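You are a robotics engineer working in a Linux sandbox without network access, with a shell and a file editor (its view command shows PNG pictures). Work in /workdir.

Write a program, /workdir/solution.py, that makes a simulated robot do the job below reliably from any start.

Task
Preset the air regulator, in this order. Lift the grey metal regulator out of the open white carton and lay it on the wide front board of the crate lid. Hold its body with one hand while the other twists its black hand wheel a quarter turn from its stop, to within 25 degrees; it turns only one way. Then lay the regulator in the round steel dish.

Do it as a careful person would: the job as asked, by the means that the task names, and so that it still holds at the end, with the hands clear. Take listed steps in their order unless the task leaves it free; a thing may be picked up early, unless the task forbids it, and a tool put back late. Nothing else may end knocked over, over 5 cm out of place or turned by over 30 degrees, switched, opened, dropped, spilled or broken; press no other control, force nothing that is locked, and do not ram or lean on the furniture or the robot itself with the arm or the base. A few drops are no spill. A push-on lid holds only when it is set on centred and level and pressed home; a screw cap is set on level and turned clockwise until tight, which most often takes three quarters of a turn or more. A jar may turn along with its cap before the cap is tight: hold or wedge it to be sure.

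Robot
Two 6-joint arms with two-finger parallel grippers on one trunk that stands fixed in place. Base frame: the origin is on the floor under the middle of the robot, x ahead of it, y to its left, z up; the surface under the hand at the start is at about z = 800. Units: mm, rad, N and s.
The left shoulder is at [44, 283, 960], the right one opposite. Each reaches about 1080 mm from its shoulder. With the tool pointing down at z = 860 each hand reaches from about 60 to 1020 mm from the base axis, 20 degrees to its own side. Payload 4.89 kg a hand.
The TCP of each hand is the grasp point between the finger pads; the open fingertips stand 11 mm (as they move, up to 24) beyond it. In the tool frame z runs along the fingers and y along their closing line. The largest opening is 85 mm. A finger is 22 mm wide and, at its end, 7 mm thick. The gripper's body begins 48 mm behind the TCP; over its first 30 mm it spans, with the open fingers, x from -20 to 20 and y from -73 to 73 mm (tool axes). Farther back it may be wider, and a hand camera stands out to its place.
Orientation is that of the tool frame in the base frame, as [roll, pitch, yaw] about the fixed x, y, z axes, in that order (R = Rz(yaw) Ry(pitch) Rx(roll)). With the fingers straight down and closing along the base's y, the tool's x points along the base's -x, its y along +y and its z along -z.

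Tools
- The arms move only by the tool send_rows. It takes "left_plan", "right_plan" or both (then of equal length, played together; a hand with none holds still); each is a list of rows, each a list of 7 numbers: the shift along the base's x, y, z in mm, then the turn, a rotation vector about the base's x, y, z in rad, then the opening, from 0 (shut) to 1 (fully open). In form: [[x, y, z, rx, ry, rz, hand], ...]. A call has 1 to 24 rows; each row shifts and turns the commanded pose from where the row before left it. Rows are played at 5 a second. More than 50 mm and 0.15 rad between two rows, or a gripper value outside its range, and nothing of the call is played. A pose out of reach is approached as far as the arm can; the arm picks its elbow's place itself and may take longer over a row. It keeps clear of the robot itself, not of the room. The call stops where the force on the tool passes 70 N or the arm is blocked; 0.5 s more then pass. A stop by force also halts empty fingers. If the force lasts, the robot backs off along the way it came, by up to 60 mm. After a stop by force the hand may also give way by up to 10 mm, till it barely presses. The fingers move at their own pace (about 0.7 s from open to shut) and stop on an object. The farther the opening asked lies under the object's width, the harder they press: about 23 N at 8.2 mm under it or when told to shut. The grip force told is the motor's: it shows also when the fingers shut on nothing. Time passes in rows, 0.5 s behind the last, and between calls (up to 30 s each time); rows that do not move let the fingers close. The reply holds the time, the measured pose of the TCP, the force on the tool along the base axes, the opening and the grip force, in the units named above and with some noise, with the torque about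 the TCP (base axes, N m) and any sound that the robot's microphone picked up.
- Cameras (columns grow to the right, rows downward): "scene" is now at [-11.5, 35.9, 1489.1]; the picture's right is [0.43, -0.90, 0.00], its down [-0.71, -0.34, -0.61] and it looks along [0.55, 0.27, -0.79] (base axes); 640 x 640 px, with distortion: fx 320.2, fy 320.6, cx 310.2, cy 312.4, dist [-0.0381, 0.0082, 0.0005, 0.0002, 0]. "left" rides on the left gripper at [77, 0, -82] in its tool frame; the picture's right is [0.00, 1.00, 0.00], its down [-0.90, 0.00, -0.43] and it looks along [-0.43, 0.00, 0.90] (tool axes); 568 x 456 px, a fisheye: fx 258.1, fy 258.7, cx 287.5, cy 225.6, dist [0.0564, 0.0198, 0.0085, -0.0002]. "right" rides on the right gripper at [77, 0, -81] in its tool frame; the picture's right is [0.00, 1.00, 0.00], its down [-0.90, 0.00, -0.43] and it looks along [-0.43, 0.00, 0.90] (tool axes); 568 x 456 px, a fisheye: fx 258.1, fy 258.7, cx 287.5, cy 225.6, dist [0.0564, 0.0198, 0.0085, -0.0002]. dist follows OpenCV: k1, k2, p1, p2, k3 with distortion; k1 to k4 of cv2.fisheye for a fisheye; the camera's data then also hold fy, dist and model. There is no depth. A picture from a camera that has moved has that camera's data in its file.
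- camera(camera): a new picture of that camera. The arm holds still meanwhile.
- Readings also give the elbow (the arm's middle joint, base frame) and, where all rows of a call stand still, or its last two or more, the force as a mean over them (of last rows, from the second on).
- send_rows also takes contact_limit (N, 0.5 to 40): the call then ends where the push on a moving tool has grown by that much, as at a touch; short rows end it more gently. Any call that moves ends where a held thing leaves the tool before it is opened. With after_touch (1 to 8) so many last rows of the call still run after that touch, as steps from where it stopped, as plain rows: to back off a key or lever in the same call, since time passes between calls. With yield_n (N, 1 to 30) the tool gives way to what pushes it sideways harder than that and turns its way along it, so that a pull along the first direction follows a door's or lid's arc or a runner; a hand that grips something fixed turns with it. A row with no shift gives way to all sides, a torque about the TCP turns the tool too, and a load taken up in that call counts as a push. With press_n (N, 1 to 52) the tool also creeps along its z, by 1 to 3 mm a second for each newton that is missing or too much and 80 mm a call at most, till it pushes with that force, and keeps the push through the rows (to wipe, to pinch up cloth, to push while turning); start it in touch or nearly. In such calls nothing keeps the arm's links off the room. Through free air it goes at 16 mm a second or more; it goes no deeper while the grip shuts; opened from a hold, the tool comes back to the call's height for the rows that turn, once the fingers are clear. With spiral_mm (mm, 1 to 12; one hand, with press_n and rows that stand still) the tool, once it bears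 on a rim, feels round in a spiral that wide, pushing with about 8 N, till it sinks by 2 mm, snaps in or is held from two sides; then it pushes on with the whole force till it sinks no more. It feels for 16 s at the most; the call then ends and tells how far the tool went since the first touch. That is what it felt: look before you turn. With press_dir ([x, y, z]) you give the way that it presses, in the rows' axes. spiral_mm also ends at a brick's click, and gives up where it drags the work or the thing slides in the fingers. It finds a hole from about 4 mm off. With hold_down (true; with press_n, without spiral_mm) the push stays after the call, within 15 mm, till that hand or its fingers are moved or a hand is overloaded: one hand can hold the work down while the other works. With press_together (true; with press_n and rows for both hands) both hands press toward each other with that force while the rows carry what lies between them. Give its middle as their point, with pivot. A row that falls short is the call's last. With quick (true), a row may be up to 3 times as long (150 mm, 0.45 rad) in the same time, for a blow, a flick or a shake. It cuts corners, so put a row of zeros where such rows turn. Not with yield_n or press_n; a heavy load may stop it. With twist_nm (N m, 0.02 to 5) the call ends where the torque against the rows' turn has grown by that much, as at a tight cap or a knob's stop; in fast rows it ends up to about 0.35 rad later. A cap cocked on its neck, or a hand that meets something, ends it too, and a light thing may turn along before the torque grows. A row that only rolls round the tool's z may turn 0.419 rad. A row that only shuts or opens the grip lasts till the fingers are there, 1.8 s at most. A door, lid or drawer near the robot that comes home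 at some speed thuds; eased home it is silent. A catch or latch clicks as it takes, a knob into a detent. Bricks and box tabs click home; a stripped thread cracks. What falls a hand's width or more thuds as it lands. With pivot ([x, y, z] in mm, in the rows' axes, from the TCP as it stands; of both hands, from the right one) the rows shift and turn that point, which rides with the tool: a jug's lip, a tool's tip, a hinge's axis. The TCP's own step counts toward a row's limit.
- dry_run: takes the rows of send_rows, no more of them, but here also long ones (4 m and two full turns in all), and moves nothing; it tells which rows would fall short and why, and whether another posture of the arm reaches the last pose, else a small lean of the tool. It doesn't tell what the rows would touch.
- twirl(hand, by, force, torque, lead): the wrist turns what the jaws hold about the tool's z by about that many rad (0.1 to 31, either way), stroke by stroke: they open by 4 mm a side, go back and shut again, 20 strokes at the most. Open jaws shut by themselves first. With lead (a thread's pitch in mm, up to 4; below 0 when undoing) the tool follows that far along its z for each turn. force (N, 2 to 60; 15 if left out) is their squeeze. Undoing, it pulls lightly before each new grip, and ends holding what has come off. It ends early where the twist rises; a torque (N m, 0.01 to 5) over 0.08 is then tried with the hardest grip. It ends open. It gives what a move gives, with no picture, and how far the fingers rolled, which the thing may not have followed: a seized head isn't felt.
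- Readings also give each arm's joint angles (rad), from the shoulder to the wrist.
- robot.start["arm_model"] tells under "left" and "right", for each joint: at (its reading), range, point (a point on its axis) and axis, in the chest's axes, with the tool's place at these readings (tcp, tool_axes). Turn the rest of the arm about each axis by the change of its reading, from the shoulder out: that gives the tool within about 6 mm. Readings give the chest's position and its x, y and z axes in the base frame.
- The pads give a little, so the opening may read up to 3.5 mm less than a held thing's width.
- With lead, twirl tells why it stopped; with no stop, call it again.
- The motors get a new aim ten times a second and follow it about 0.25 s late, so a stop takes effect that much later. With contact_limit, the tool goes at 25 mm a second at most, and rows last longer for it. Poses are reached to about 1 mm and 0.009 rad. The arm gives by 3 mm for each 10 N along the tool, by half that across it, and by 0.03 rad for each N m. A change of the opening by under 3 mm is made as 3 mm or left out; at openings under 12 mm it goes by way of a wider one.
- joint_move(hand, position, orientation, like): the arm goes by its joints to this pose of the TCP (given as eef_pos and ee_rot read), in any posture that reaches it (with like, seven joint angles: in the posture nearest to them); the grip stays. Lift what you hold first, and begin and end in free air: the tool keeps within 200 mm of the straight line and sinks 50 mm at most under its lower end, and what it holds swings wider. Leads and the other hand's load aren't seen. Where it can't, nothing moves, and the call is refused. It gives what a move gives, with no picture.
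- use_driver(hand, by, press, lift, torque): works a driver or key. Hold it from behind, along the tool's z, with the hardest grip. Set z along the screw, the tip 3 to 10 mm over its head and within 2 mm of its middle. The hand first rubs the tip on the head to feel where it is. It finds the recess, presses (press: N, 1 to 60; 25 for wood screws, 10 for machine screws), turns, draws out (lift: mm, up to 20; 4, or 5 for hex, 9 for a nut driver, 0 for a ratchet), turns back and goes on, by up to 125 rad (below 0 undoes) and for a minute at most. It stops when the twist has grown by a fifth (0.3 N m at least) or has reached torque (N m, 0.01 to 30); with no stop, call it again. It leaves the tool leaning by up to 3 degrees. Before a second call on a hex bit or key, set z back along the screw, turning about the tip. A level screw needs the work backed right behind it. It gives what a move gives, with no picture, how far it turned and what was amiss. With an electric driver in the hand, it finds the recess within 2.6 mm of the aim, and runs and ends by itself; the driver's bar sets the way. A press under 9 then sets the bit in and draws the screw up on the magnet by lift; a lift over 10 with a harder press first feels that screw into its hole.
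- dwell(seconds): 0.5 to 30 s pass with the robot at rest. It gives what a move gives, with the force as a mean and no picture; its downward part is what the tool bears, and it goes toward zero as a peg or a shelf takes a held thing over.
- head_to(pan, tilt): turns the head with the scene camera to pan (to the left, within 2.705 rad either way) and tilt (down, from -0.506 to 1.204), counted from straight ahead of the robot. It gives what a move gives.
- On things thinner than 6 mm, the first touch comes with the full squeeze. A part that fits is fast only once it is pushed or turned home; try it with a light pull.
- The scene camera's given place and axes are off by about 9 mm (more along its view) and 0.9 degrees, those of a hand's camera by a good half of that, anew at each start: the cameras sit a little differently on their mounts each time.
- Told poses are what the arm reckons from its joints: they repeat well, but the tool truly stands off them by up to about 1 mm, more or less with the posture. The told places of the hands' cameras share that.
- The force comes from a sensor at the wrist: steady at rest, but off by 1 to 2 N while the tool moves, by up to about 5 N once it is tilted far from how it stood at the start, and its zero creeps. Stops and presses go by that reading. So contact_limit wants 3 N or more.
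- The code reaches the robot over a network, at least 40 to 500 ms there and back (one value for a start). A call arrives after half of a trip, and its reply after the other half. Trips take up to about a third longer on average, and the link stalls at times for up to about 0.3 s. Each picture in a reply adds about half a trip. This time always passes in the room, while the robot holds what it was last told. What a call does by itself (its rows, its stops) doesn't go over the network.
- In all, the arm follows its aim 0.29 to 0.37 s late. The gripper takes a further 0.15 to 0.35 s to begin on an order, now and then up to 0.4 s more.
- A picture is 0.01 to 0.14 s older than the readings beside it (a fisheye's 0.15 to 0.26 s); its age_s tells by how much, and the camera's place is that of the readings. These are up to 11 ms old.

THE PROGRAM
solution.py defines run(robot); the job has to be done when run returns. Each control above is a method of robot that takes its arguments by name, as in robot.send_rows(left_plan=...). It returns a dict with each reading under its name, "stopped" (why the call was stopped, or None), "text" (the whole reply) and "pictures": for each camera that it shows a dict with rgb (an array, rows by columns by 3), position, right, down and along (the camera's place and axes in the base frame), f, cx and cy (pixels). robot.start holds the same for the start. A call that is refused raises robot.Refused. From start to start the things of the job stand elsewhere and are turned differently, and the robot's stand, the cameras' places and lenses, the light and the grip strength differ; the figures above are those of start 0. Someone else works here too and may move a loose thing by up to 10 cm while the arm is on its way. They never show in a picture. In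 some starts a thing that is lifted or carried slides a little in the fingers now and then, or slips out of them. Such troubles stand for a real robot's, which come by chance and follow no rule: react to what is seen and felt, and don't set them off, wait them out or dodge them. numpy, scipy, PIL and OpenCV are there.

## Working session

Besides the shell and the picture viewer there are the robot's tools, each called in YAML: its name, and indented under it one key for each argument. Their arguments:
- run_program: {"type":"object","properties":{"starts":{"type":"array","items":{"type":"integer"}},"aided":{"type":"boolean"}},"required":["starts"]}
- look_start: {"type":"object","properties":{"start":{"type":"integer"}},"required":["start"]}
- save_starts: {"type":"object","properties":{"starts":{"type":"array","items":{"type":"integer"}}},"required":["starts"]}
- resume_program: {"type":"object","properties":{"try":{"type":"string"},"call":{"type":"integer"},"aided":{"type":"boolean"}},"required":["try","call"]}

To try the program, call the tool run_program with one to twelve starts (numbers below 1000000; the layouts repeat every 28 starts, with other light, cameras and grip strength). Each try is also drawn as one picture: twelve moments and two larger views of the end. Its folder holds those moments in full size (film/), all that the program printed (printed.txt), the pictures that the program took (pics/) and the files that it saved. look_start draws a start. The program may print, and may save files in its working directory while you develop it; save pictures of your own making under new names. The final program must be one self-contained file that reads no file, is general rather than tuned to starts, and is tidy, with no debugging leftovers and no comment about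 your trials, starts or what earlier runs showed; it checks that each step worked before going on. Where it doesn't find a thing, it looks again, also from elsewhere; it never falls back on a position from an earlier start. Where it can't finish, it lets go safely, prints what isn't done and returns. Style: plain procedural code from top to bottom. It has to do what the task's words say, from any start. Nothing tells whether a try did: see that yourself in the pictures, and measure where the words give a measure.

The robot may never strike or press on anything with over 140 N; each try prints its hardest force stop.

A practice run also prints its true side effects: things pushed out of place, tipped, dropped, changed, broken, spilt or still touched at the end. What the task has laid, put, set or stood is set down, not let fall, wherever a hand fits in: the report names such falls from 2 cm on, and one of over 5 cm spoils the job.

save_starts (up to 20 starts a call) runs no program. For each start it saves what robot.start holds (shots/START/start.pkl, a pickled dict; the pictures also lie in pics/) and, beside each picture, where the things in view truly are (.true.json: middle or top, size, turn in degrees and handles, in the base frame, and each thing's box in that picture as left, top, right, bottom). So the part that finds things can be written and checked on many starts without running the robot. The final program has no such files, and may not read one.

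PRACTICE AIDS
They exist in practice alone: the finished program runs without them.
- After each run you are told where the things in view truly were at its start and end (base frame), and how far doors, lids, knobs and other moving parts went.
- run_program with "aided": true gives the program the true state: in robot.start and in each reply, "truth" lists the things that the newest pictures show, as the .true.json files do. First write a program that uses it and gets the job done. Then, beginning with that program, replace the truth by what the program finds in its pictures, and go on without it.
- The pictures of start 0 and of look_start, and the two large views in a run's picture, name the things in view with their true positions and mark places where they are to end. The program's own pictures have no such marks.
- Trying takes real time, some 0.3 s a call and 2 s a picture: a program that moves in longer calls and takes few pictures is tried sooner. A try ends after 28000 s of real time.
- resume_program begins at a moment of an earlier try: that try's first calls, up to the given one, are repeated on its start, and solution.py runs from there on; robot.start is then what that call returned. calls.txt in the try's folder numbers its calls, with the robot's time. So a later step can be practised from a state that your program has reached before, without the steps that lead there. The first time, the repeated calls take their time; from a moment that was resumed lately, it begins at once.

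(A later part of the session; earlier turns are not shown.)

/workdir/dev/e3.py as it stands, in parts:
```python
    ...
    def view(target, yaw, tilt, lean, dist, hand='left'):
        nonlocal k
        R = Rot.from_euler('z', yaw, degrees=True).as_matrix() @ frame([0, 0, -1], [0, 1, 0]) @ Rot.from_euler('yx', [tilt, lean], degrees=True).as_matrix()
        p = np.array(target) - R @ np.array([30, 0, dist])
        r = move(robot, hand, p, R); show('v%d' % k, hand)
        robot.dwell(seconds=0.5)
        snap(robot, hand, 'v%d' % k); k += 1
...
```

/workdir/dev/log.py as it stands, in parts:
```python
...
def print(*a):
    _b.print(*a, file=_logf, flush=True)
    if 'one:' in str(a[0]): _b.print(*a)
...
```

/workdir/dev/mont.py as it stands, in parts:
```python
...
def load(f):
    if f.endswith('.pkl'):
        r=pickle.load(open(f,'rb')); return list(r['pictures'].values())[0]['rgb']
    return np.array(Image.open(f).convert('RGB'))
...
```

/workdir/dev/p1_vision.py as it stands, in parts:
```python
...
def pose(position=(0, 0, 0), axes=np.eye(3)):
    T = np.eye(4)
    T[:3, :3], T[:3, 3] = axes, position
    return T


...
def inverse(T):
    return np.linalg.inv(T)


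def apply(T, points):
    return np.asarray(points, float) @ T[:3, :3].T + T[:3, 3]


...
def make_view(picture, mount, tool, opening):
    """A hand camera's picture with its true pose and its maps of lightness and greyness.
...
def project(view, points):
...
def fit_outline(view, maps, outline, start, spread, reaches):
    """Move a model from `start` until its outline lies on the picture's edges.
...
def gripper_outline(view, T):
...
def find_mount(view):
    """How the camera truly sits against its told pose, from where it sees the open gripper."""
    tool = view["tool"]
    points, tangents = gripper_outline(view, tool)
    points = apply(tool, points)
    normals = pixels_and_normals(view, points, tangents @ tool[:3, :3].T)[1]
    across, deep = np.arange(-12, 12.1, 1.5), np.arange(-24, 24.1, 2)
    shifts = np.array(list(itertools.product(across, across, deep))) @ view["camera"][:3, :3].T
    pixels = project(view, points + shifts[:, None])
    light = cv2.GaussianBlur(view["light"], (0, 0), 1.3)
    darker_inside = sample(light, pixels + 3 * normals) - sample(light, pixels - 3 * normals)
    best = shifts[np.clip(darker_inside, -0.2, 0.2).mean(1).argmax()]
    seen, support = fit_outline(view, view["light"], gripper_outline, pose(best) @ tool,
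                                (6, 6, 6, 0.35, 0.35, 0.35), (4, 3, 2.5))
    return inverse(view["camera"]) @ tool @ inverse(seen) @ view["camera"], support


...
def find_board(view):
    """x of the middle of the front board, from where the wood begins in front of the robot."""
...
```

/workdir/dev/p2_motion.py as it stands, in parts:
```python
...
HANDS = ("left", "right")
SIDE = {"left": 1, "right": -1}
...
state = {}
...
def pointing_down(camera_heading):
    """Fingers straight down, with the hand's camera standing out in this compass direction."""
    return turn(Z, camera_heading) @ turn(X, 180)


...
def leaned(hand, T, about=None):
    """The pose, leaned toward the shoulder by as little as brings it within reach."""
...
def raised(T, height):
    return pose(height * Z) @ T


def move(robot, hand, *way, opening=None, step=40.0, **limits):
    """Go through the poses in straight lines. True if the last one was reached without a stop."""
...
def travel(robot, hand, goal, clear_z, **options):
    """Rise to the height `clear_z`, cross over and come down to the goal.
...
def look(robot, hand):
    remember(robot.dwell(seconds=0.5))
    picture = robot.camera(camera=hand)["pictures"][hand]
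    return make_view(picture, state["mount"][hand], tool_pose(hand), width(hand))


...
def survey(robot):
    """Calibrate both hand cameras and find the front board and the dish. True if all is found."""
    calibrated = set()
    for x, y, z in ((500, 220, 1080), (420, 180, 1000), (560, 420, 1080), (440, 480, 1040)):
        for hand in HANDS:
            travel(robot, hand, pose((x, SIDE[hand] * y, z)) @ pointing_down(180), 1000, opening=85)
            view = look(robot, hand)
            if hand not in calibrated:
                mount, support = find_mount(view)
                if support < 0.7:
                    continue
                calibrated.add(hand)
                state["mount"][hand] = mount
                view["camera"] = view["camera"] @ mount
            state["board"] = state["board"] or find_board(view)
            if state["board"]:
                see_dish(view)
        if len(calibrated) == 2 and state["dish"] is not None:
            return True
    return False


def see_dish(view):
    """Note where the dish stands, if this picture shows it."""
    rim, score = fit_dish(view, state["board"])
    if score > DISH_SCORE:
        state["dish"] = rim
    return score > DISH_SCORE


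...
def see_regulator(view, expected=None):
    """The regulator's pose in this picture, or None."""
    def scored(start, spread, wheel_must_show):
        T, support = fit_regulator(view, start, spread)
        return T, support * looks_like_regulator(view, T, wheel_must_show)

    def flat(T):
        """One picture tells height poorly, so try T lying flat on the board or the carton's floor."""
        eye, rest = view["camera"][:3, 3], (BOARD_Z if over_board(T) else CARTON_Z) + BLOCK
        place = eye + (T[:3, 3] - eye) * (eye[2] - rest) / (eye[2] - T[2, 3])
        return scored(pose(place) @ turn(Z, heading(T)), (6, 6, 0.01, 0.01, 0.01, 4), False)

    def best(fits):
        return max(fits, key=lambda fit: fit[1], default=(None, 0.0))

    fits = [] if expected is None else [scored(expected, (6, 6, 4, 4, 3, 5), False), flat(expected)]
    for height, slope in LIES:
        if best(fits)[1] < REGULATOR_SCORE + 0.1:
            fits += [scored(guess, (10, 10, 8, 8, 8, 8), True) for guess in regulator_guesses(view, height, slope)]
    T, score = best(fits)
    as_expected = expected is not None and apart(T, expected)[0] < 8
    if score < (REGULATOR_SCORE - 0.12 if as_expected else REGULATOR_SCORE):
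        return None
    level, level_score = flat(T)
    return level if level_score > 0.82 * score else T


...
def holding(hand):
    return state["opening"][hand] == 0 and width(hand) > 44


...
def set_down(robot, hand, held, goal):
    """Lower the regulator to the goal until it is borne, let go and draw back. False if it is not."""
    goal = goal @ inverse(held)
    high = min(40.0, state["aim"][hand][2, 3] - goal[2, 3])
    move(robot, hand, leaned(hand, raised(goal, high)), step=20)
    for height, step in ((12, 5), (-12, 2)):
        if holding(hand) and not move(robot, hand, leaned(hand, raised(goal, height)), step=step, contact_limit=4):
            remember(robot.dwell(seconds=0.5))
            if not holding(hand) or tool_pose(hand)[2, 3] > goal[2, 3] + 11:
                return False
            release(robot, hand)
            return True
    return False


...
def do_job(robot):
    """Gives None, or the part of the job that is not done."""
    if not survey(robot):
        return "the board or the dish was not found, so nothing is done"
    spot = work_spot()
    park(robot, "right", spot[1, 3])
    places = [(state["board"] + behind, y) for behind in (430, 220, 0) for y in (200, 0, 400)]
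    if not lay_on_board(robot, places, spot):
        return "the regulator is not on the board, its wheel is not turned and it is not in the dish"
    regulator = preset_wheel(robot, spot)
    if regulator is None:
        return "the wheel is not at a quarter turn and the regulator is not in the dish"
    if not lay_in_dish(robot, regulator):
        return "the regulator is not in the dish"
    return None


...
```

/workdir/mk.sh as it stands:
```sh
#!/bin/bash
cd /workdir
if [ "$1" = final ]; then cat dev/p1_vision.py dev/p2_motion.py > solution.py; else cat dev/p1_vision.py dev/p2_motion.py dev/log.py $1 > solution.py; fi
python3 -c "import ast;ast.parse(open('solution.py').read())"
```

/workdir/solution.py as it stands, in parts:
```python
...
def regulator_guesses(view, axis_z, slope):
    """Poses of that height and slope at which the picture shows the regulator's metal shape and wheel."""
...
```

```bash
cd /workdir; for s in 38 43 47 28; do echo == $s; cut -c1-190 runs/017_start$s/log.txt; done
```

```text
== 38
#3 p01 find_board: None true [415.0, 70.0, 817.0]
#6 p02 find_board: 405 true [415.0, 70.0, 817.0]
#6 p02 fit_dish: 0.82 [ 419. -370.  859.] err [ 0.  -0.9 -0. ]
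#10 p03 see_regulator: 0.82/0.77 n9 [851. 241. 828.] h272 p-0 r-0 err [ 1.4 -0.1 -0.  -0.   0.  -0.2] wheel -0
#13 p04 see_regulator: 0.69/0.69 n3 [851. 242. 828.] h272 p0 r-0 err [ 0.4 -0.1  0.  -0.  -0.  -0.3] wheel -0
#16 p04 set_fingers: left w 51.8 F [-0.4, 0.7, 2.8]
#16 p04 grip: NARROW
#20 p05 check_hold: 0.78 [404.  89. 920.] h270 p-1 r-0 err [ 0.9  0.2  0.5 -0.2  0.7  0.3] wheel 0 slid [ 0.8 -0.1  0.4 -0.2  0.8  0.2]
   #23 t=36.8 left STOP row 8 (left hand): the force on the tool changed by as much [404.6, 98.6, 874.6] F [0.1, -0.4, -3.0] T [0.04, 0.04, 0.01] w 51.8 []
#29 p06 see_regulator: 0.85/0.81 n3 [405.  89. 843.] h270 p-0 r-0 err [ 0.7 -0.4 -0.  -0.   0.   0.2] wheel 0
#32 p07 see_regulator: 0.69/0.66 n11 [451. 148. 843.] h245 p0 r-0 err [ 0.5 -0.7 -0.  -0.  -0.   0.6] wheel 0
#32 p07 hover_over: FAILED
#32 p07 grip: HOLDING FAILED
#35 p08 see_regulator: 0.69/0.64 n11 [452. 147. 843.] h245 p0 r0 err [ 1.   0.1 -0.   0.  -0.   0. ] wheel 0
#38 p09 see_regulator: 0.68/0.67 n3 [452. 147. 843.] h244 p-0 r-0 err [ 0.6  0.8 -0.  -0.   0.  -0.4] wheel 0
#41 p10 see_regulator: 0.70/0.70 n9 [453. 147. 843.] h244 p-0 r-0 err [ 0.7  1.  -0.  -0.   0.  -0.6] wheel 0
#45 p11 see_regulator: 0.76/0.76 n3 [452. 148. 843.] h245 p0 r0 err [ 0.1 -0.4 -0.   0.  -0.   0.6] wheel 0
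#49 p11 set_fingers: left w 51.8 F [0.4, 0.2, 0.9]
#49 p11 grip: DEEP
#53 p12 check_hold: 0.72 [405.  88. 882.] h270 p-1 r-0 err [ 1.1  0.2  0.4 -0.1  0.5 -0.1] wheel 0 slid [ 0.5 -0.3  0.8 -0.1  0.8 -0.3]
   #56 t=89.0 left STOP row 8 (left hand): the force on the tool changed by as much [405.9, 86.9, 856.0] F [0.5, 0.1, -2.9] T [-0.03, 0.05, -0.02] w 51.8 []
#62 p13 see_regulator: 0.87/0.78 n3 [405.  88. 843.] h270 p-0 r-0 err [ 1.3 -0.6 -0.  -0.   0.   0.3] wheel 0
#65 p14 see_regulator: 0.70/0.70 n3 [406.  88. 843.] h270 p0 r-0 err [ 1.  -0.4  0.  -0.  -0.   0.2] wheel 0
#68 p14 set_fingers: left w 51.8 F [0.5, 0.5, 1.0]
#68 p14 grip: HOLDING
#71 p15 fit_regulator: 0.84 [405.  88. 844.] h270 p0 r0 err [ 0.7 -1.4  0.7  0.3 -0.5  0.7] wheel 0
#74 p15 set_fingers: right w 40.3 F [-0.3, 0.4, 2.3]
#78 p15 set_fingers: right w 40.7 F [-0.4, 1.2, 1.8]
#82 p15 set_fingers: right w 40.7 F [-0.3, 0.6, 4.7]
#86 p15 twist_wheel: turned 90.2
#94 p16 see_regulator: 0.78/0.72 n3 [406.  89. 843.] h270 p0 r-0 err [-0.4 -0.1 -0.  -0.  -0.   0.3] wheel 90
#98 p17 see_regulator: 0.72/0.68 n3 [406.  89. 843.] h269 p0 r-0 err [ 0.  -0.3 -0.  -0.  -0.   0.1] wheel 90
#101 p17 set_fingers: right w 51.8 F [0.2, -0.2, 0.0]
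#101 p17 grip: DEEP
#107 p18 check_hold: 0.70 [ 418. -372.  924.] h270 p3 r-1 err [ 0.6  0.1  1.4 -0.7  1.  -0.1] wheel 90 slid [ 0.5  0.1  1.1 -0.5  1.1  0.2]
#107 p18 fit_dish: 0.99 [ 419. -370.  859.] err [ 0.3 -0.5  0. ]
   #110 t=181.6 right STOP row 6 (right hand): the force on the tool changed by as muc [418.4, -370.8, 872.3] F [-0.4, -0.2, -4.4] T [0.02, -0.07, 0.02] w 51.8 []
#117 p19 fit_dish: 0.98 [ 420. -369.  859.] err [ 0.7 -0.1  0. ]
#117 p19 see_regulator: 0.73/0.00 n3 [ 418. -372.  859.] h269 p3 r-1 err [-0.8  0.3  0.3 -0.6 -0.4 -0.2] wheel 90
Done: the regulator is preset and lies in the dish.
== 43
#3 p01 find_board: 404 true [415.0, 20.0, 817.0]
#3 p01 fit_dish: 0.91 [ 429. -134.  859.] err [ 2.9  2.1 -0. ]
#6 p02 fit_dish: 0.95 [ 427. -136.  859.] err [1.  0.1 0. ]
#10 p03 see_regulator: 0.82/0.79 n9 [852. 191. 828.] h272 p-0 r0 err [ 0.2  0.9 -0.   0.   0.  -0.1] wheel -0
#13 p04 see_regulator: 0.76/0.75 n3 [852. 191. 828.] h272 p0 r-0 err [ 0.4  0.6  0.  -0.  -0.   0. ] wheel -0
#16 p04 set_fingers: left w 52.0 F [0.1, 0.0, 2.8]
#16 p04 grip: NARROW
#20 p05 check_hold: 0.93 [405. 165. 919.] h271 p-0 r-0 err [ 0.8  0.1  1.2 -0.   0.3  0.2] wheel -0 slid [-0.1  0.7  0.6  0.3  0.3  0.7]
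   #23 t=41.2 left STOP row 7 (left hand): the force on the tool changed by as much [403.8, 174.0, 874.7] F [-0.4, -0.6, -3.1] T [0.07, -0.08, 0.0] w 52.0 []
#29 p06 see_regulator: 0.77/0.75 n3 [405. 165. 843.] h270 p0 r-0 err [ 1.2  0.5 -0.  -0.  -0.   0.5] wheel 0
#32 p07 see_regulator: 0.75/0.75 n11 [443.  85. 843.] h231 p0 r0 err [-0.1  0.9  0.   0.  -0.   0.6] wheel 0
#32 p07 hover_over: FAILED
#32 p07 grip: HOLDING FAILED
#35 p08 see_regulator: 0.79/0.79 n11 [443.  84. 843.] h230 p-0 r-0 err [ 0.1  1.3 -0.  -0.   0.   0.2] wheel 0
#38 p09 see_regulator: 0.65/0.64 n3 [443.  84. 843.] h230 p-0 r0 err [ 0.2  1.7 -0.   0.   0.  -0.1] wheel 0
#41 p10 see_regulator: 0.58/0.58 n25 [443.  84. 843.] h230 p-0 r0 err [ 0.5  1.3 -0.   0.   0.   0.2] wheel 0
#44 p11 see_regulator: 0.71/0.60 n3 [441.  85. 843.] h230 p-0 r-0 err [ 0.6 -0.2  0.  -0.   0.   0.1] wheel 0
#47 p11 set_fingers: left w 52.0 F [-0.1, 0.2, 0.0]
#47 p11 grip: DEEP
#51 p12 check_hold: 0.60 [405. 165. 886.] h269 p-3 r-0 err [-0.2  0.3  3.9 -0.1  2.6 -0.5] wheel 0 slid [-0.3  0.1  3.4 -0.1  2.6 -0.4]
   #54 t=103.7 left STOP row 6 (left hand): the force on the tool changed by as much [405.6, 164.5, 856.5] F [0.2, -0.2, -4.1] T [0.0, 0.03, 0.0] w 52.0 []
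#61 p13 see_regulator: 0.65/0.65 n3 [406. 162. 843.] h271 p0 r-0 err [ 1.6  0.4 -0.  -0.  -0.   0.5] wheel 0
#64 p14 see_regulator: 0.63/0.61 n3 [406. 163. 843.] h271 p0 r-0 err [ 0.9  0.4 -0.  -0.  -0.   0.2] wheel 0
#67 p14 set_fingers: left w 52.0 F [-0.4, -0.4, 0.2]
#67 p14 grip: HOLDING
#70 p15 fit_regulator: 0.83 [407. 163. 845.] h271 p0 r0 err [ 1.1 -0.4  1.6  0.1 -0.3  0.2] wheel 0
#73 p15 set_fingers: right w 40.4 F [1.4, -0.7, -0.1]
#77 p15 set_fingers: right w 40.4 F [1.7, -0.7, -0.4]
#81 p15 set_fingers: right w 40.4 F [2.2, -0.8, -0.2]
#85 p15 twist_wheel: turned 89.9
#93 p16 see_regulator: 0.70/0.64 n3 [408. 162. 843.] h271 p-0 r-0 err [ 1.5  0.9 -0.  -0.   0.   0.5] wheel 88
#96 p17 see_regulator: 0.67/0.60 n3 [408. 163. 843.] h271 p0 r-0 err [ 0.7  0.6 -0.  -0.  -0.   0.4] wheel 88
#99 p17 set_fingers: left w 52.0 F [0.2, 0.1, 0.5]
#99 p17 grip: DEEP
#105 p18 check_hold: 0.68 [ 430. -139.  923.] h270 p4 r-1 err [ 1.   0.6 -0.9 -0.9 -0.1  0.4] wheel 88 slid [-0.1  0.5 -0.6 -1.1 -0.1  0. ]
#105 p18 fit_dish: 0.94 [ 427. -137.  859.] err [ 0.6 -1.   0. ]
   #108 t=200.1 left STOP row 8 (left hand): the force on the tool changed by as much [427.5, -140.6, 872.6] F [0.1, -0.1, -3.8] T [0.0, 0.01, 0.01] w 52.0 []
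#114 p19 fit_dish: 0.91 [ 427. -137.  859.] err [ 1.  -1.2  0. ]
#114 p19 see_regulator: 0.86/0.00 n3 [ 429. -141.  854.] h270 p6 r-2 err [ 0.4  0.5 -4.9 -2.4 -2.1  0.4] wheel 88
Done: the regulator is preset and lies in the dish.
== 47
#3 p01 find_board: 455 true [465.0, 70.0, 817.0]
#3 p01 fit_dish: 0.95 [ 491. -196.  859.] err [ 1.   0.7 -0. ]
#6 p02 fit_dish: 0.87 [ 490. -197.  859.] err [ 0.3 -0.3 -0. ]
#10 p03 see_regulator: 0.82/0.80 n9 [901. 241. 828.] h272 p-0 r-0 err [ 0.1  0.3 -0.  -0.   0.  -0.2] wheel -0
#13 p04 see_regulator: 0.83/0.80 n3 [902. 241. 828.] h271 p0 r-0 err [ 0.1  0.6 -0.  -0.  -0.  -0.3] wheel -0
#16 p04 set_fingers: left w 52.0 F [-0.3, 0.3, 3.1]
#16 p04 grip: NARROW
#20 p05 check_hold: 0.92 [457. 102. 920.] h270 p-1 r0 err [-0.2  0.5  0.9  0.4  0.6  0.3] wheel 0 slid [-0.3  0.8  0.3  0.5  0.6  0.1]
   #23 t=38.0 left STOP row 8 (left hand): the force on the tool changed by as much [455.4, 109.3, 875.4] F [-0.3, 0.1, -2.4] T [-0.03, -0.06, 0.01] w 52.0 []
#29 p06 see_regulator: 0.83/0.72 n3 [455. 101. 843.] h270 p-0 r-0 err [ 1.4  0.5 -0.  -0.   0.  -0.2] wheel 0
#32 p07 see_regulator: 0.68/0.68 n3 [456. 101. 843.] h270 p0 r-0 err [ 0.7  0.7  0.  -0.  -0.  -0.2] wheel 0
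#35 p07 set_fingers: left w 52.0 F [0.5, 0.1, 0.6]
#35 p07 grip: HOLDING
#38 p08 fit_regulator: 0.85 [456. 100. 844.] h270 p0 r-0 err [ 1.8  0.8  1.1 -0.1 -0.3 -0.3] wheel 0
#41 p08 set_fingers: right w 40.4 F [0.2, 0.0, 0.7]
#45 p08 set_fingers: right w 40.4 F [-0.8, 0.9, 0.4]
#49 p08 set_fingers: right w 40.4 F [-0.6, 1.1, 0.2]
#53 p08 twist_wheel: turned 90.0
#61 p09 see_regulator: 0.79/0.77 n3 [456. 102. 843.] h270 p0 r-0 err [ 0.4  0.9 -0.  -0.  -0.  -0.2] wheel 88
#65 p10 see_regulator: 0.35/0.00 n26 None
#65 p10 hover_over: FAILED
#65 p10 grip: DEEP FAILED
#69 p11 see_regulator: 0.33/0.00 n26 None
#72 p12 see_regulator: 0.36/0.00 n26 None
#75 p13 see_regulator: 0.83/0.82 n11 [466.   5. 843.] h264 p-0 r-0 err [ 0.4  0.7 -0.  -0.   0.   0.2] wheel 88
#79 p14 see_regulator: 0.66/0.66 n3 [465.   4. 843.] h264 p0 r-0 err [ 0.6  0.5 -0.  -0.  -0.  -0.3] wheel 88
#82 p14 set_fingers: right w 52.0 F [0.1, -0.1, 0.3]
#82 p14 grip: DEEP
#86 p15 check_hold: 0.70 [ 491. -202.  925.] h270 p3 r-1 err [-0.3 -0.   2.4 -0.5  0.7  0.1] wheel 88 slid [-0.5  0.4  2.1 -0.8  0.5  0.1]
#86 p15 fit_dish: 0.97 [ 490. -197.  859.] err [-0.2 -0.3  0. ]
   #89 t=168.4 right STOP row 5 (right hand): the force on the tool changed by as muc [489.9, -204.3, 870.7] F [0.9, -0.1, -2.8] T [0.04, 0.13, -0.01] w 52.0 []
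#96 p16 fit_dish: 0.97 [ 491. -197.  859.] err [ 0.5 -0.5  0. ]
#96 p16 see_regulator: 0.82/0.00 n3 [ 490. -202.  859.] h270 p3 r-3 err [ 0.4  0.  -0.2 -2.8  0.7  0.2] wheel 88
Done: the regulator is preset and lies in the dish.
== 28
#3 p01 find_mount: 0.65 [-0.4  5.3  6.6  0.3  0.2  0.1]
#6 p02 find_board: 404 true [415.0, -30.0, 817.0]
#6 p02 fit_dish: 0.95 [ 459. -209.  859.] err [-0.2 -0.8  0. ]
#9 p03 fit_dish: 0.98 [ 459. -209.  859.] err [ 0.3 -0.6 -0. ]
#12 p04 fit_dish: 0.91 [ 458. -209.  859.] err [-0.8 -0.8 -0. ]
#16 p05 see_regulator: 0.79/0.76 n9 [849. 143. 828.] h272 p-0 r-0 err [-1.9 -1.7 -0.  -0.   0.  -0.1] wheel -0
#19 p06 see_regulator: 0.70/0.69 n3 [850. 143. 828.] h272 p0 r-0 err [-1.9 -1.2  0.  -0.  -0.  -0.1] wheel -0
#22 p06 set_fingers: left w 52.1 F [0.4, 0.1, 0.5]
#22 p06 grip: NARROW
#26 p07 check_hold: 0.89 [402.  90. 920.] h270 p-1 r-0 err [-1.2 -0.9  0.7 -0.4  0.6 -0.2] wheel 0 slid [ 0.8 -1.1  0.2 -0.2  0.4  0.3]
   #29 t=45.8 left STOP row 8 (left hand): the force on the tool changed by as much [404.7, 99.1, 874.8] F [-0.1, -0.2, -3.2] T [0.07, -0.03, 0.01] w 52.1 []
#35 p08 see_regulator: 0.83/0.76 n3 [403.  90. 843.] h270 p-0 r-0 err [-0.  -1.8 -0.  -0.   0.   0.3] wheel 0
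#38 p09 see_regulator: 0.71/0.68 n3 [404.  90. 843.] h270 p-0 r-0 err [-0.3 -1.3 -0.  -0.   0.   0.1] wheel 0
#41 p09 set_fingers: left w 52.1 F [0.5, 1.0, -0.2]
#41 p09 grip: HOLDING
#44 p10 fit_regulator: 0.72 [403.  88. 846.] h271 p0 r0 err [ 1.6 -1.3  2.6  0.2 -0.2  1. ] wheel 0
#47 p10 set_fingers: right w 40.9 F [-0.6, 0.3, 0.1]
#51 p10 set_fingers: right w 40.9 F [-0.5, -0.2, -0.1]
#55 p10 set_fingers: right w 40.9 F [0.1, 0.8, 0.5]
#59 p10 twist_wheel: turned 90.2
#67 p11 see_regulator: 0.75/0.75 n3 [405.  90. 843.] h269 p0 r-0 err [ 0.4  0.8 -0.  -0.  -0.  -0.4] wheel 88
#71 p12 see_regulator: 0.71/0.70 n3 [403.  90. 843.] h269 p0 r-0 err [-0.4 -0.8 -0.  -0.  -0.  -0.3] wheel 88
#74 p12 set_fingers: right w 52.1 F [0.5, -0.3, 0.0]
#74 p12 grip: DEEP
#80 p13 check_hold: 0.68 [ 459. -210.  926.] h270 p2 r-0 err [-0.4 -0.4  1.6 -0.2  1.1 -0.2] wheel 88 slid [ 0.2 -0.1  1.7 -0.3  1.1 -0. ]
#80 p13 fit_dish: 0.92 [ 458. -208.  859.] err [-0.5  0.4  0. ]
   #83 t=142.6 right STOP row 8 (right hand): the force on the tool changed by as muc [459.6, -208.2, 872.8] F [0.5, 0.0, -3.1] T [0.08, 0.06, 0.0] w 52.1 []
#90 p14 fit_dish: 0.89 [ 460. -208.  859.] err [ 1.2 -0.   0. ]
#90 p14 see_regulator: 0.82/0.00 n3 [ 460. -209.  859.] h271 p4 r-3 err [-0.7  0.   0.3 -2.6 -0.6 -0. ] wheel 88
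Done: the regulator is preset and lies in the dish.
```

```bash
cd /workdir && for s in 31 32 35 37 41 46; do echo == $s; grep -E "see_regulator|fit_dish|check_hold|fit_regulator" runs/017_start$s/log.txt | awk '{printf "%s %s | ", substr($3,1,5), $4} END {print ""}'; grep -E "FAILED|NOT REACHED|find_mount" runs/017_start$s/log.txt; done
```

```text
== 31
fit_d 0.26 | fit_d 0.91 | see_r 0.72/0.72 | see_r 0.79/0.70 | check 0.83 | see_r 0.83/0.76 | see_r 0.72/0.72 | fit_r 0.78 | see_r 0.74/0.71 | see_r 0.69/0.63 | check 0.66 | fit_d 0.92 | fit_d 0.96 | see_r 0.81/0.00 | 
== 32
fit_d 0.97 | fit_d 0.87 | see_r 0.79/0.79 | see_r 0.74/0.71 | check 0.86 | see_r 0.74/0.70 | see_r 0.70/0.69 | fit_r 0.77 | see_r 0.73/0.67 | see_r 0.68/0.62 | check 0.65 | fit_d 0.98 | fit_d 0.91 | see_r 0.73/0.00 | 
== 35
fit_d 0.93 | fit_d 0.89 | see_r 0.75/0.74 | see_r 0.75/0.69 | check 0.90 | see_r 0.84/0.67 | see_r 0.78/0.78 | fit_r 0.83 | see_r 0.86/0.71 | see_r 0.74/0.66 | check 0.66 | fit_d 0.86 | fit_d 0.96 | see_r 0.85/0.00 | 
== 37
fit_d 0.06 | fit_d 0.88 | see_r 0.78/0.78 | see_r 0.83/0.83 | check 0.89 | see_r 0.86/0.79 | see_r 0.75/0.69 | fit_r 0.80 | see_r 0.80/0.68 | see_r 0.72/0.63 | check 0.66 | fit_d 0.84 | fit_d 0.84 | see_r 0.85/0.00 | 
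== 41
fit_d 0.06 | fit_d 0.89 | see_r 0.78/0.78 | see_r 0.78/0.75 | check 0.93 | see_r 0.80/0.74 | see_r 0.69/0.64 | fit_r 0.79 | see_r 0.77/0.66 | see_r 0.72/0.63 | check 0.63 | fit_d 1.00 | fit_d 0.92 | see_r 0.80/0.00 | 
== 46
fit_d 0.13 | fit_d 0.84 | see_r 0.79/0.72 | see_r 0.80/0.75 | check 0.87 | see_r 0.86/0.76 | see_r 0.77/0.76 | fit_r 0.77 | see_r 0.78/0.76 | see_r 0.75/0.64 | check 0.66 | fit_d 0.97 | fit_d 0.94 | see_r 0.78/0.00 | 
```

```bash
cd /workdir && cat > /tmp/cal.py <<'EOF'
import glob, pickle, sys, numpy as np, cv2
exec(open('/workdir/dev/p1_vision.py').read())
np.set_printoptions(suppress=True, precision=1)
for d in sorted(glob.glob('/workdir/runs/01[1347]_start*')):
    out=[]
    for n in range(1,5):
        try: r=pickle.load(open(f'{d}/p{n:02d}.pkl','rb'))
        except Exception: continue
        if 'survey' not in r['stack']: continue
        hand=list(r['pictures'])[0]; s=r['state']
        tool=pose(s[hand+'_eef_pos'],Rotation.from_euler('xyz',s[hand+'_ee_rot']).as_matrix())
        v=make_view(r['pictures'][hand],np.eye(4),tool,s[hand+'_width'])
        m,sup=find_mount(v)
        out.append('%s %.2f %s'%(hand[0],sup,m[:3,3]))
    print(d[-11:],' | '.join(out))
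a=[]
for n in (1,3):
    r=pickle.load(open(f'/workdir/runs/017_start28/p{n:02d}.pkl','rb'))
    hand=list(r['pictures'])[0]; s=r['state']
    tool=pose(s[hand+'_eef_pos'],Rotation.from_euler('xyz',s[hand+'_ee_rot']).as_matrix())
    v=make_view(r['pictures'][hand],np.eye(4),tool,s[hand+'_width'])
    m,sup=find_mount(v); v['camera']=v['camera']@m
    p,t=gripper_outline(v,tool)
    im=cv2.resize(r['pictures'][hand]['rgb'][...,::-1],None,fx=1.5,fy=1.5)
    for q in project(v,apply(tool,p)): cv2.circle(im,tuple(np.int32(q*1.5+.25)),1,(0,0,255),-1)
    a.append(im)
cv2.imwrite('/workdir/view/a.png',np.hstack(a))
EOF
python3 /tmp/cal.py
```

```text
/011_start1 l 0.94 [-3.1  2.2  8.3] | r 0.86 [ 0.5  3.5 -7. ]
011_start12 l 0.75 [-0.4  0.7  2.1] | r 0.93 [ 3.3  3.4 14.7]
011_start16 l 0.97 [ 1.8  1.6 -7.7] | r 0.89 [-4.8  1.3  7.5]
011_start17 l 0.97 [-2.  -4.  -1.9] | r 0.91 [ 1.7 -0.9  6.2]
/011_start2 l 0.98 [ 4.3 -4.9  1. ] | r 0.91 [-1.   1.3 -0.6]
/011_start5 l 0.96 [-3.6 -1.8  1. ] | r 0.90 [4.9 0.3 6.8]
/011_start6 l 0.92 [2.2 2.  3.4] | r 0.93 [  1.5  -6.9 -11.8]
/011_start8 l 0.95 [-2.6  0.9 -6.2] | r 0.94 [ 4.7  0.8 -0.4]
013_start10 l 0.96 [-2.1  1.9  0. ] | r 0.92 [-1.3  1.7 14.2]
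013_start11 l 0.92 [-3.3 -1.8  9.3] | r 0.83 [-1.4 -4.7  2.5]
013_start14 l 0.95 [ 2.4 -3.5 -1.5] | r 0.92 [-1.2 -0.7 -5.3]
013_start15 l 0.94 [ 1.2 -3.7 13.3] | r 0.86 [-2.2  4.   0.4]
013_start18 l 0.96 [-0.1  0.6 -2.8] | r 0.94 [-1.7 -0.3 -4.2]
013_start19 l 0.93 [ 0.2  0.5 -5.5] | r 0.87 [-3.4  2.9  6.7]
/013_start3 l 0.90 [-2.8  4.9  2.7] | r 0.98 [  9.6   2.9 -15.7]
/013_start9 l 0.96 [ 5.8 -2.3 -2.2] | r 0.95 [ 0.1 -4.  -5.7]
014_start29 l 0.93 [-0.8  0.3 -2.2] | r 0.89 [ 0.8 -0.1 -1.3]
014_start31 l 0.89 [ 5.   2.2 -3.3] | r 0.90 [-0.  -1.6  7.3]
014_start36 l 0.93 [ 0.5 -3.3 -5.3] | r 0.92 [ 0.8 -3.7 -0.6]
014_start41 l 0.90 [ 1.3 -0.8 -4.7] | r 0.92 [-2.   0.9 12.4]
014_start42 l 0.93 [-1.7 -3.7  7.9] | r 0.92 [ -7.4   1.3 -13.2]
014_start44 l 0.94 [ 1.9  6.4 -3.8] | r 0.89 [0.1 1.2 0.9]
017_start28 l 0.65 [-0.4  5.3  6.6] | r 0.92 [ 1.2 -5.  -0.4] | l 0.94 [-0.5  3.4  8.1] | r 0.91 [ 0.6 -5.4 -0. ]
017_start31 l 0.90 [ 5.1  2.2 -3.3] | r 0.90 [-0.4 -1.8  7.4]
017_start32 l 0.95 [-4.  -0.8 -2.1] | r 0.89 [ 1.1  1.7 -1.2]
017_start35 l 0.92 [ 0.2 -1.7  6.3] | r 0.90 [-1.   0.5 -2.8]
017_start37 l 0.92 [-0.  -3.5 -3. ] | r 0.83 [ 2.5  0.4 17.4]
017_start38 l 0.90 [-3.8  5.1  7.2] | r 0.85 [ 2.3 -3.3  0.3]
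017_start41 l 0.90 [ 1.3 -0.8 -4.6] | r 0.91 [-1.9  0.7 12.5]
017_start43 l 0.93 [-1.6 -2.9 -1.6] | r 0.91 [-4.3 -3.2  1.8]
017_start46 l 0.96 [ 7.2 -0.6 -2.3] | r 0.86 [1.1 1.6 1.7]
017_start47 l 0.92 [ -4.1   2.1 -10.5] | r 0.93 [ 3.8 -6.5 -6.4]
```

View /workdir/view/a.png

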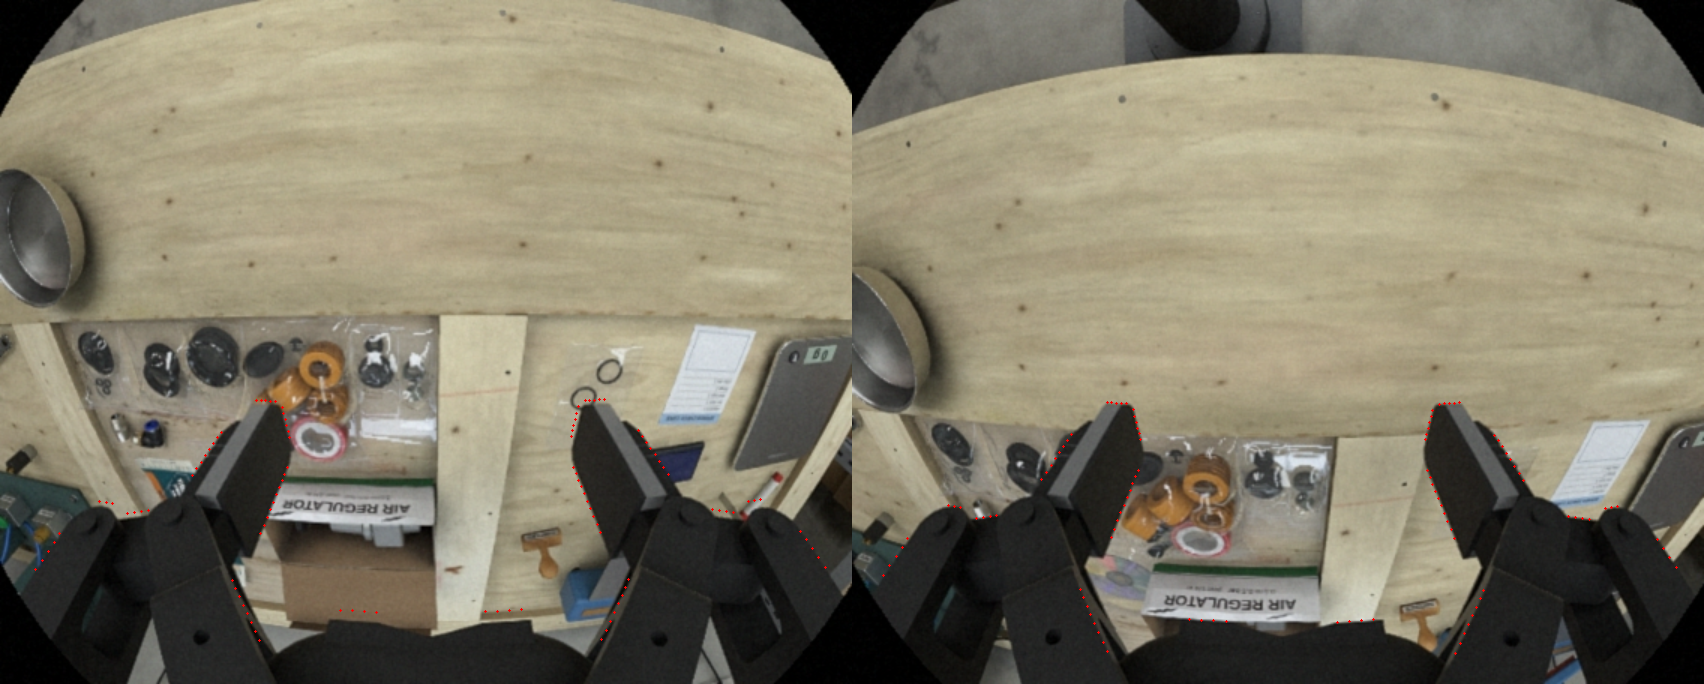

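```bash
cd /workdir && python3 - <<'EOF'
p='dev/p1_vision.py'; s=open(p).read()
old=s[s.index('    best = shifts[np.clip(darker_inside'):s.index('    return inverse(view["camera"]) @ tool @ inverse(seen)')]
new='''    starts = []
    for shift in shifts[np.argsort(-np.clip(darker_inside, -0.2, 0.2).mean(1))[:60]]:
        if len(starts) < 6 and all(np.linalg.norm(shift - other) > 2.2 for other in starts):
            starts.append(shift)
    fits = [fit_outline(view, view["light"], gripper_outline, pose(shift) @ tool,
                        (6, 6, 6, 0.35, 0.35, 0.35), (4, 3, 2.5)) for shift in starts]
    seen, support = max(fits, key=lambda fit: fit[1])
'''
s=s.replace(old,new); open(p,'w').write(s)
EOF
time python3 /tmp/cal.py
```

```text
/011_start1 l 0.94 [-3.1  2.2  8.3] | r 0.86 [ 0.5  3.5 -7. ]
011_start12 l 0.94 [-0.6  0.4  3.5] | r 0.93 [ 3.3  3.4 14.7]
011_start16 l 0.98 [ 1.8  1.6 -7.7] | r 0.89 [-4.8  1.3  7.5]
011_start17 l 0.97 [-2.  -4.1 -1.9] | r 0.91 [ 1.6 -0.9  6.2]
/011_start2 l 0.98 [ 4.3 -4.9  1. ] | r 0.91 [-1.   1.3 -0.6]
/011_start5 l 0.96 [-3.5 -1.8  0.9] | r 0.91 [4.9 0.2 6.8]
/011_start6 l 0.97 [2.3 2.  3.3] | r 0.94 [  1.4  -6.9 -11.8]
/011_start8 l 0.95 [-2.6  0.9 -6.2] | r 0.94 [ 4.7  0.8 -0.4]
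013_start10 l 0.96 [-2.1  1.8  0. ] | r 0.92 [-1.3  1.7 14.2]
013_start11 l 0.92 [-3.2 -1.8  9.3] | r 0.85 [-1.3 -4.7  2.5]
013_start14 l 0.95 [ 2.4 -3.6 -1.5] | r 0.93 [-1.2 -0.7 -5.3]
013_start15 l 0.94 [ 1.2 -3.7 13.4] | r 0.86 [-2.2  4.   0.4]
013_start18 l 0.96 [-0.1  0.6 -2.8] | r 0.94 [-1.7 -0.3 -4.2]
013_start19 l 0.93 [ 0.3  0.5 -5.5] | r 0.88 [-3.4  2.9  6.7]
/013_start3 l 0.90 [-2.8  4.9  2.7] | r 0.98 [  9.6   2.9 -15.7]
/013_start9 l 0.96 [ 5.8 -2.3 -2.2] | r 0.95 [ 0.1 -4.  -5.7]
014_start29 l 0.94 [-0.8  0.3 -2.2] | r 0.89 [ 0.8 -0.  -1.3]
014_start31 l 0.89 [ 5.1  2.2 -3.2] | r 0.90 [-0.  -1.6  7.3]
014_start36 l 0.94 [ 0.5 -3.3 -5.3] | r 0.93 [ 0.7 -3.7 -0.6]
014_start41 l 0.90 [ 1.3 -0.9 -4.7] | r 0.92 [-2.   0.9 12.4]
014_start42 l 0.93 [-1.7 -3.7  7.9] | r 0.92 [ -7.4   1.3 -13.2]
014_start44 l 0.95 [ 1.8  6.4 -3.8] | r 0.90 [0.2 1.2 1. ]
017_start28 l 0.90 [-0.1  4.1  8.2] | r 0.93 [ 1.2 -5.  -0.4] | l 0.94 [-0.5  3.4  8.1] | r 0.91 [ 0.6 -5.3 -0.1]
017_start31 l 0.90 [ 5.1  2.2 -3.3] | r 0.92 [-0.6 -1.8  7.5]
017_start32 l 0.95 [-4.  -0.8 -2.1] | r 0.89 [ 1.1  1.7 -1.2]
017_start35 l 0.92 [ 0.2 -1.7  6.3] | r 0.90 [-1.   0.5 -2.8]
017_start37 l 0.92 [-0.  -3.5 -3. ] | r 0.83 [ 2.5  0.4 17.4]
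017_start38 l 0.90 [-3.8  5.1  7.2] | r 0.85 [ 2.2 -3.3  0.3]
017_start41 l 0.90 [ 1.2 -0.8 -4.6] | r 0.91 [-1.9  0.8 12.5]
017_start43 l 0.93 [-1.6 -2.9 -1.6] | r 0.91 [-4.4 -3.1  1.8]
017_start46 l 0.96 [ 7.2 -0.6 -2.3] | r 0.87 [0.9 1.7 1.6]
017_start47 l 0.92 [ -4.    2.1 -10.5] | r 0.93 [ 3.8 -6.5 -6.4]
real	0m18.678s
user	0m18.382s
sys	0m0.612s
```

```bash
cd /workdir && python3 - <<'EOF'
p='dev/p2_motion.py'; s=open(p).read()
old=s[s.index('    calibrated = set()\n'):s.index('def see_dish(view):')]
new='''    support = {hand: 0.0 for hand in HANDS}
    for x, y, z in ((500, 220, 1080), (420, 180, 1000), (560, 420, 1080), (440, 480, 1040)):
        for hand in HANDS:
            travel(robot, hand, pose((x, SIDE[hand] * y, z)) @ pointing_down(180), 1000, opening=85)
            view = look(robot, hand)
            correction, fit = find_mount(view)
            if fit > support[hand]:
                support[hand] = fit
                state["mount"][hand] = state["mount"][hand] @ correction
                view["camera"] = view["camera"] @ correction
            state["board"] = state["board"] or find_board(view)
            if state["board"]:
                see_dish(view)
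        if state["dish"] is not None and min(support.values()) > 0.78:
            break
    return state["dish"] is not None and min(support.values()) > 0.6


'''
s=s.replace(old,new)
s=s.replace('return "the board or the dish was not found, so nothing is done"','return "the fingers, the board or the dish could not be made out, so no step is done"')
open(p,'w').write(s)
p='dev/p1_vision.py'; s=open(p).read()
s=s.replace('"""How the camera truly sits against its told pose, from where it sees the open gripper."""','"""A correction to the camera\'s pose, from where it sees the open gripper, and the fit\'s support."""')
open(p,'w').write(s)
EOF
./mk.sh final && python3 -m pyflakes solution.py 2>&1 | head; awk '{ if (length($0) > 110) print NR": "length($0) }' solution.py; python3 - <<'EOF'
import ast,re
src=open('/workdir/solution.py').read()
t=ast.parse(src)
names=[n.name for n in t.body if isinstance(n,ast.FunctionDef)]+[x.id for n in t.body if isinstance(n,ast.Assign) for tt in n.targets for x in ast.walk(tt) if isinstance(x,ast.Name)]
print([n for n in names if len(re.findall(r'\b'+n+r'\b',src))<2])
EOF
grep -n -i -E "start [0-9]|trial|debug|truth|earlier|run [0-9]" solution.py; wc -l solution.py
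```

```text
python3.13: No module named pyflakes
582: 115
754: 115
[]
975 solution.py
```

```bash
cd /workdir && python3 - <<'EOF'
p='dev/p2_motion.py'; s=open(p).read()
s=s.replace('''            fits += [scored(guess, (10, 10, 8, 8, 8, 8), True) for guess in regulator_guesses(view, height, slope)]
''','''            guesses = regulator_guesses(view, height, slope)
            fits += [scored(guess, (10, 10, 8, 8, 8, 8), True) for guess in guesses]
''')
s=s.replace('''        if holding(hand) and not move(robot, hand, leaned(hand, raised(goal, height)), step=step, contact_limit=4):
''','''        lower = leaned(hand, raised(goal, height))
        if holding(hand) and not move(robot, hand, lower, step=step, contact_limit=4):
''')
open(p,'w').write(s)
EOF
./mk.sh final; awk '{ if (length($0) > 110) print NR": "length($0) }' solution.py; ./mk.sh
```

```text
(no output)
```

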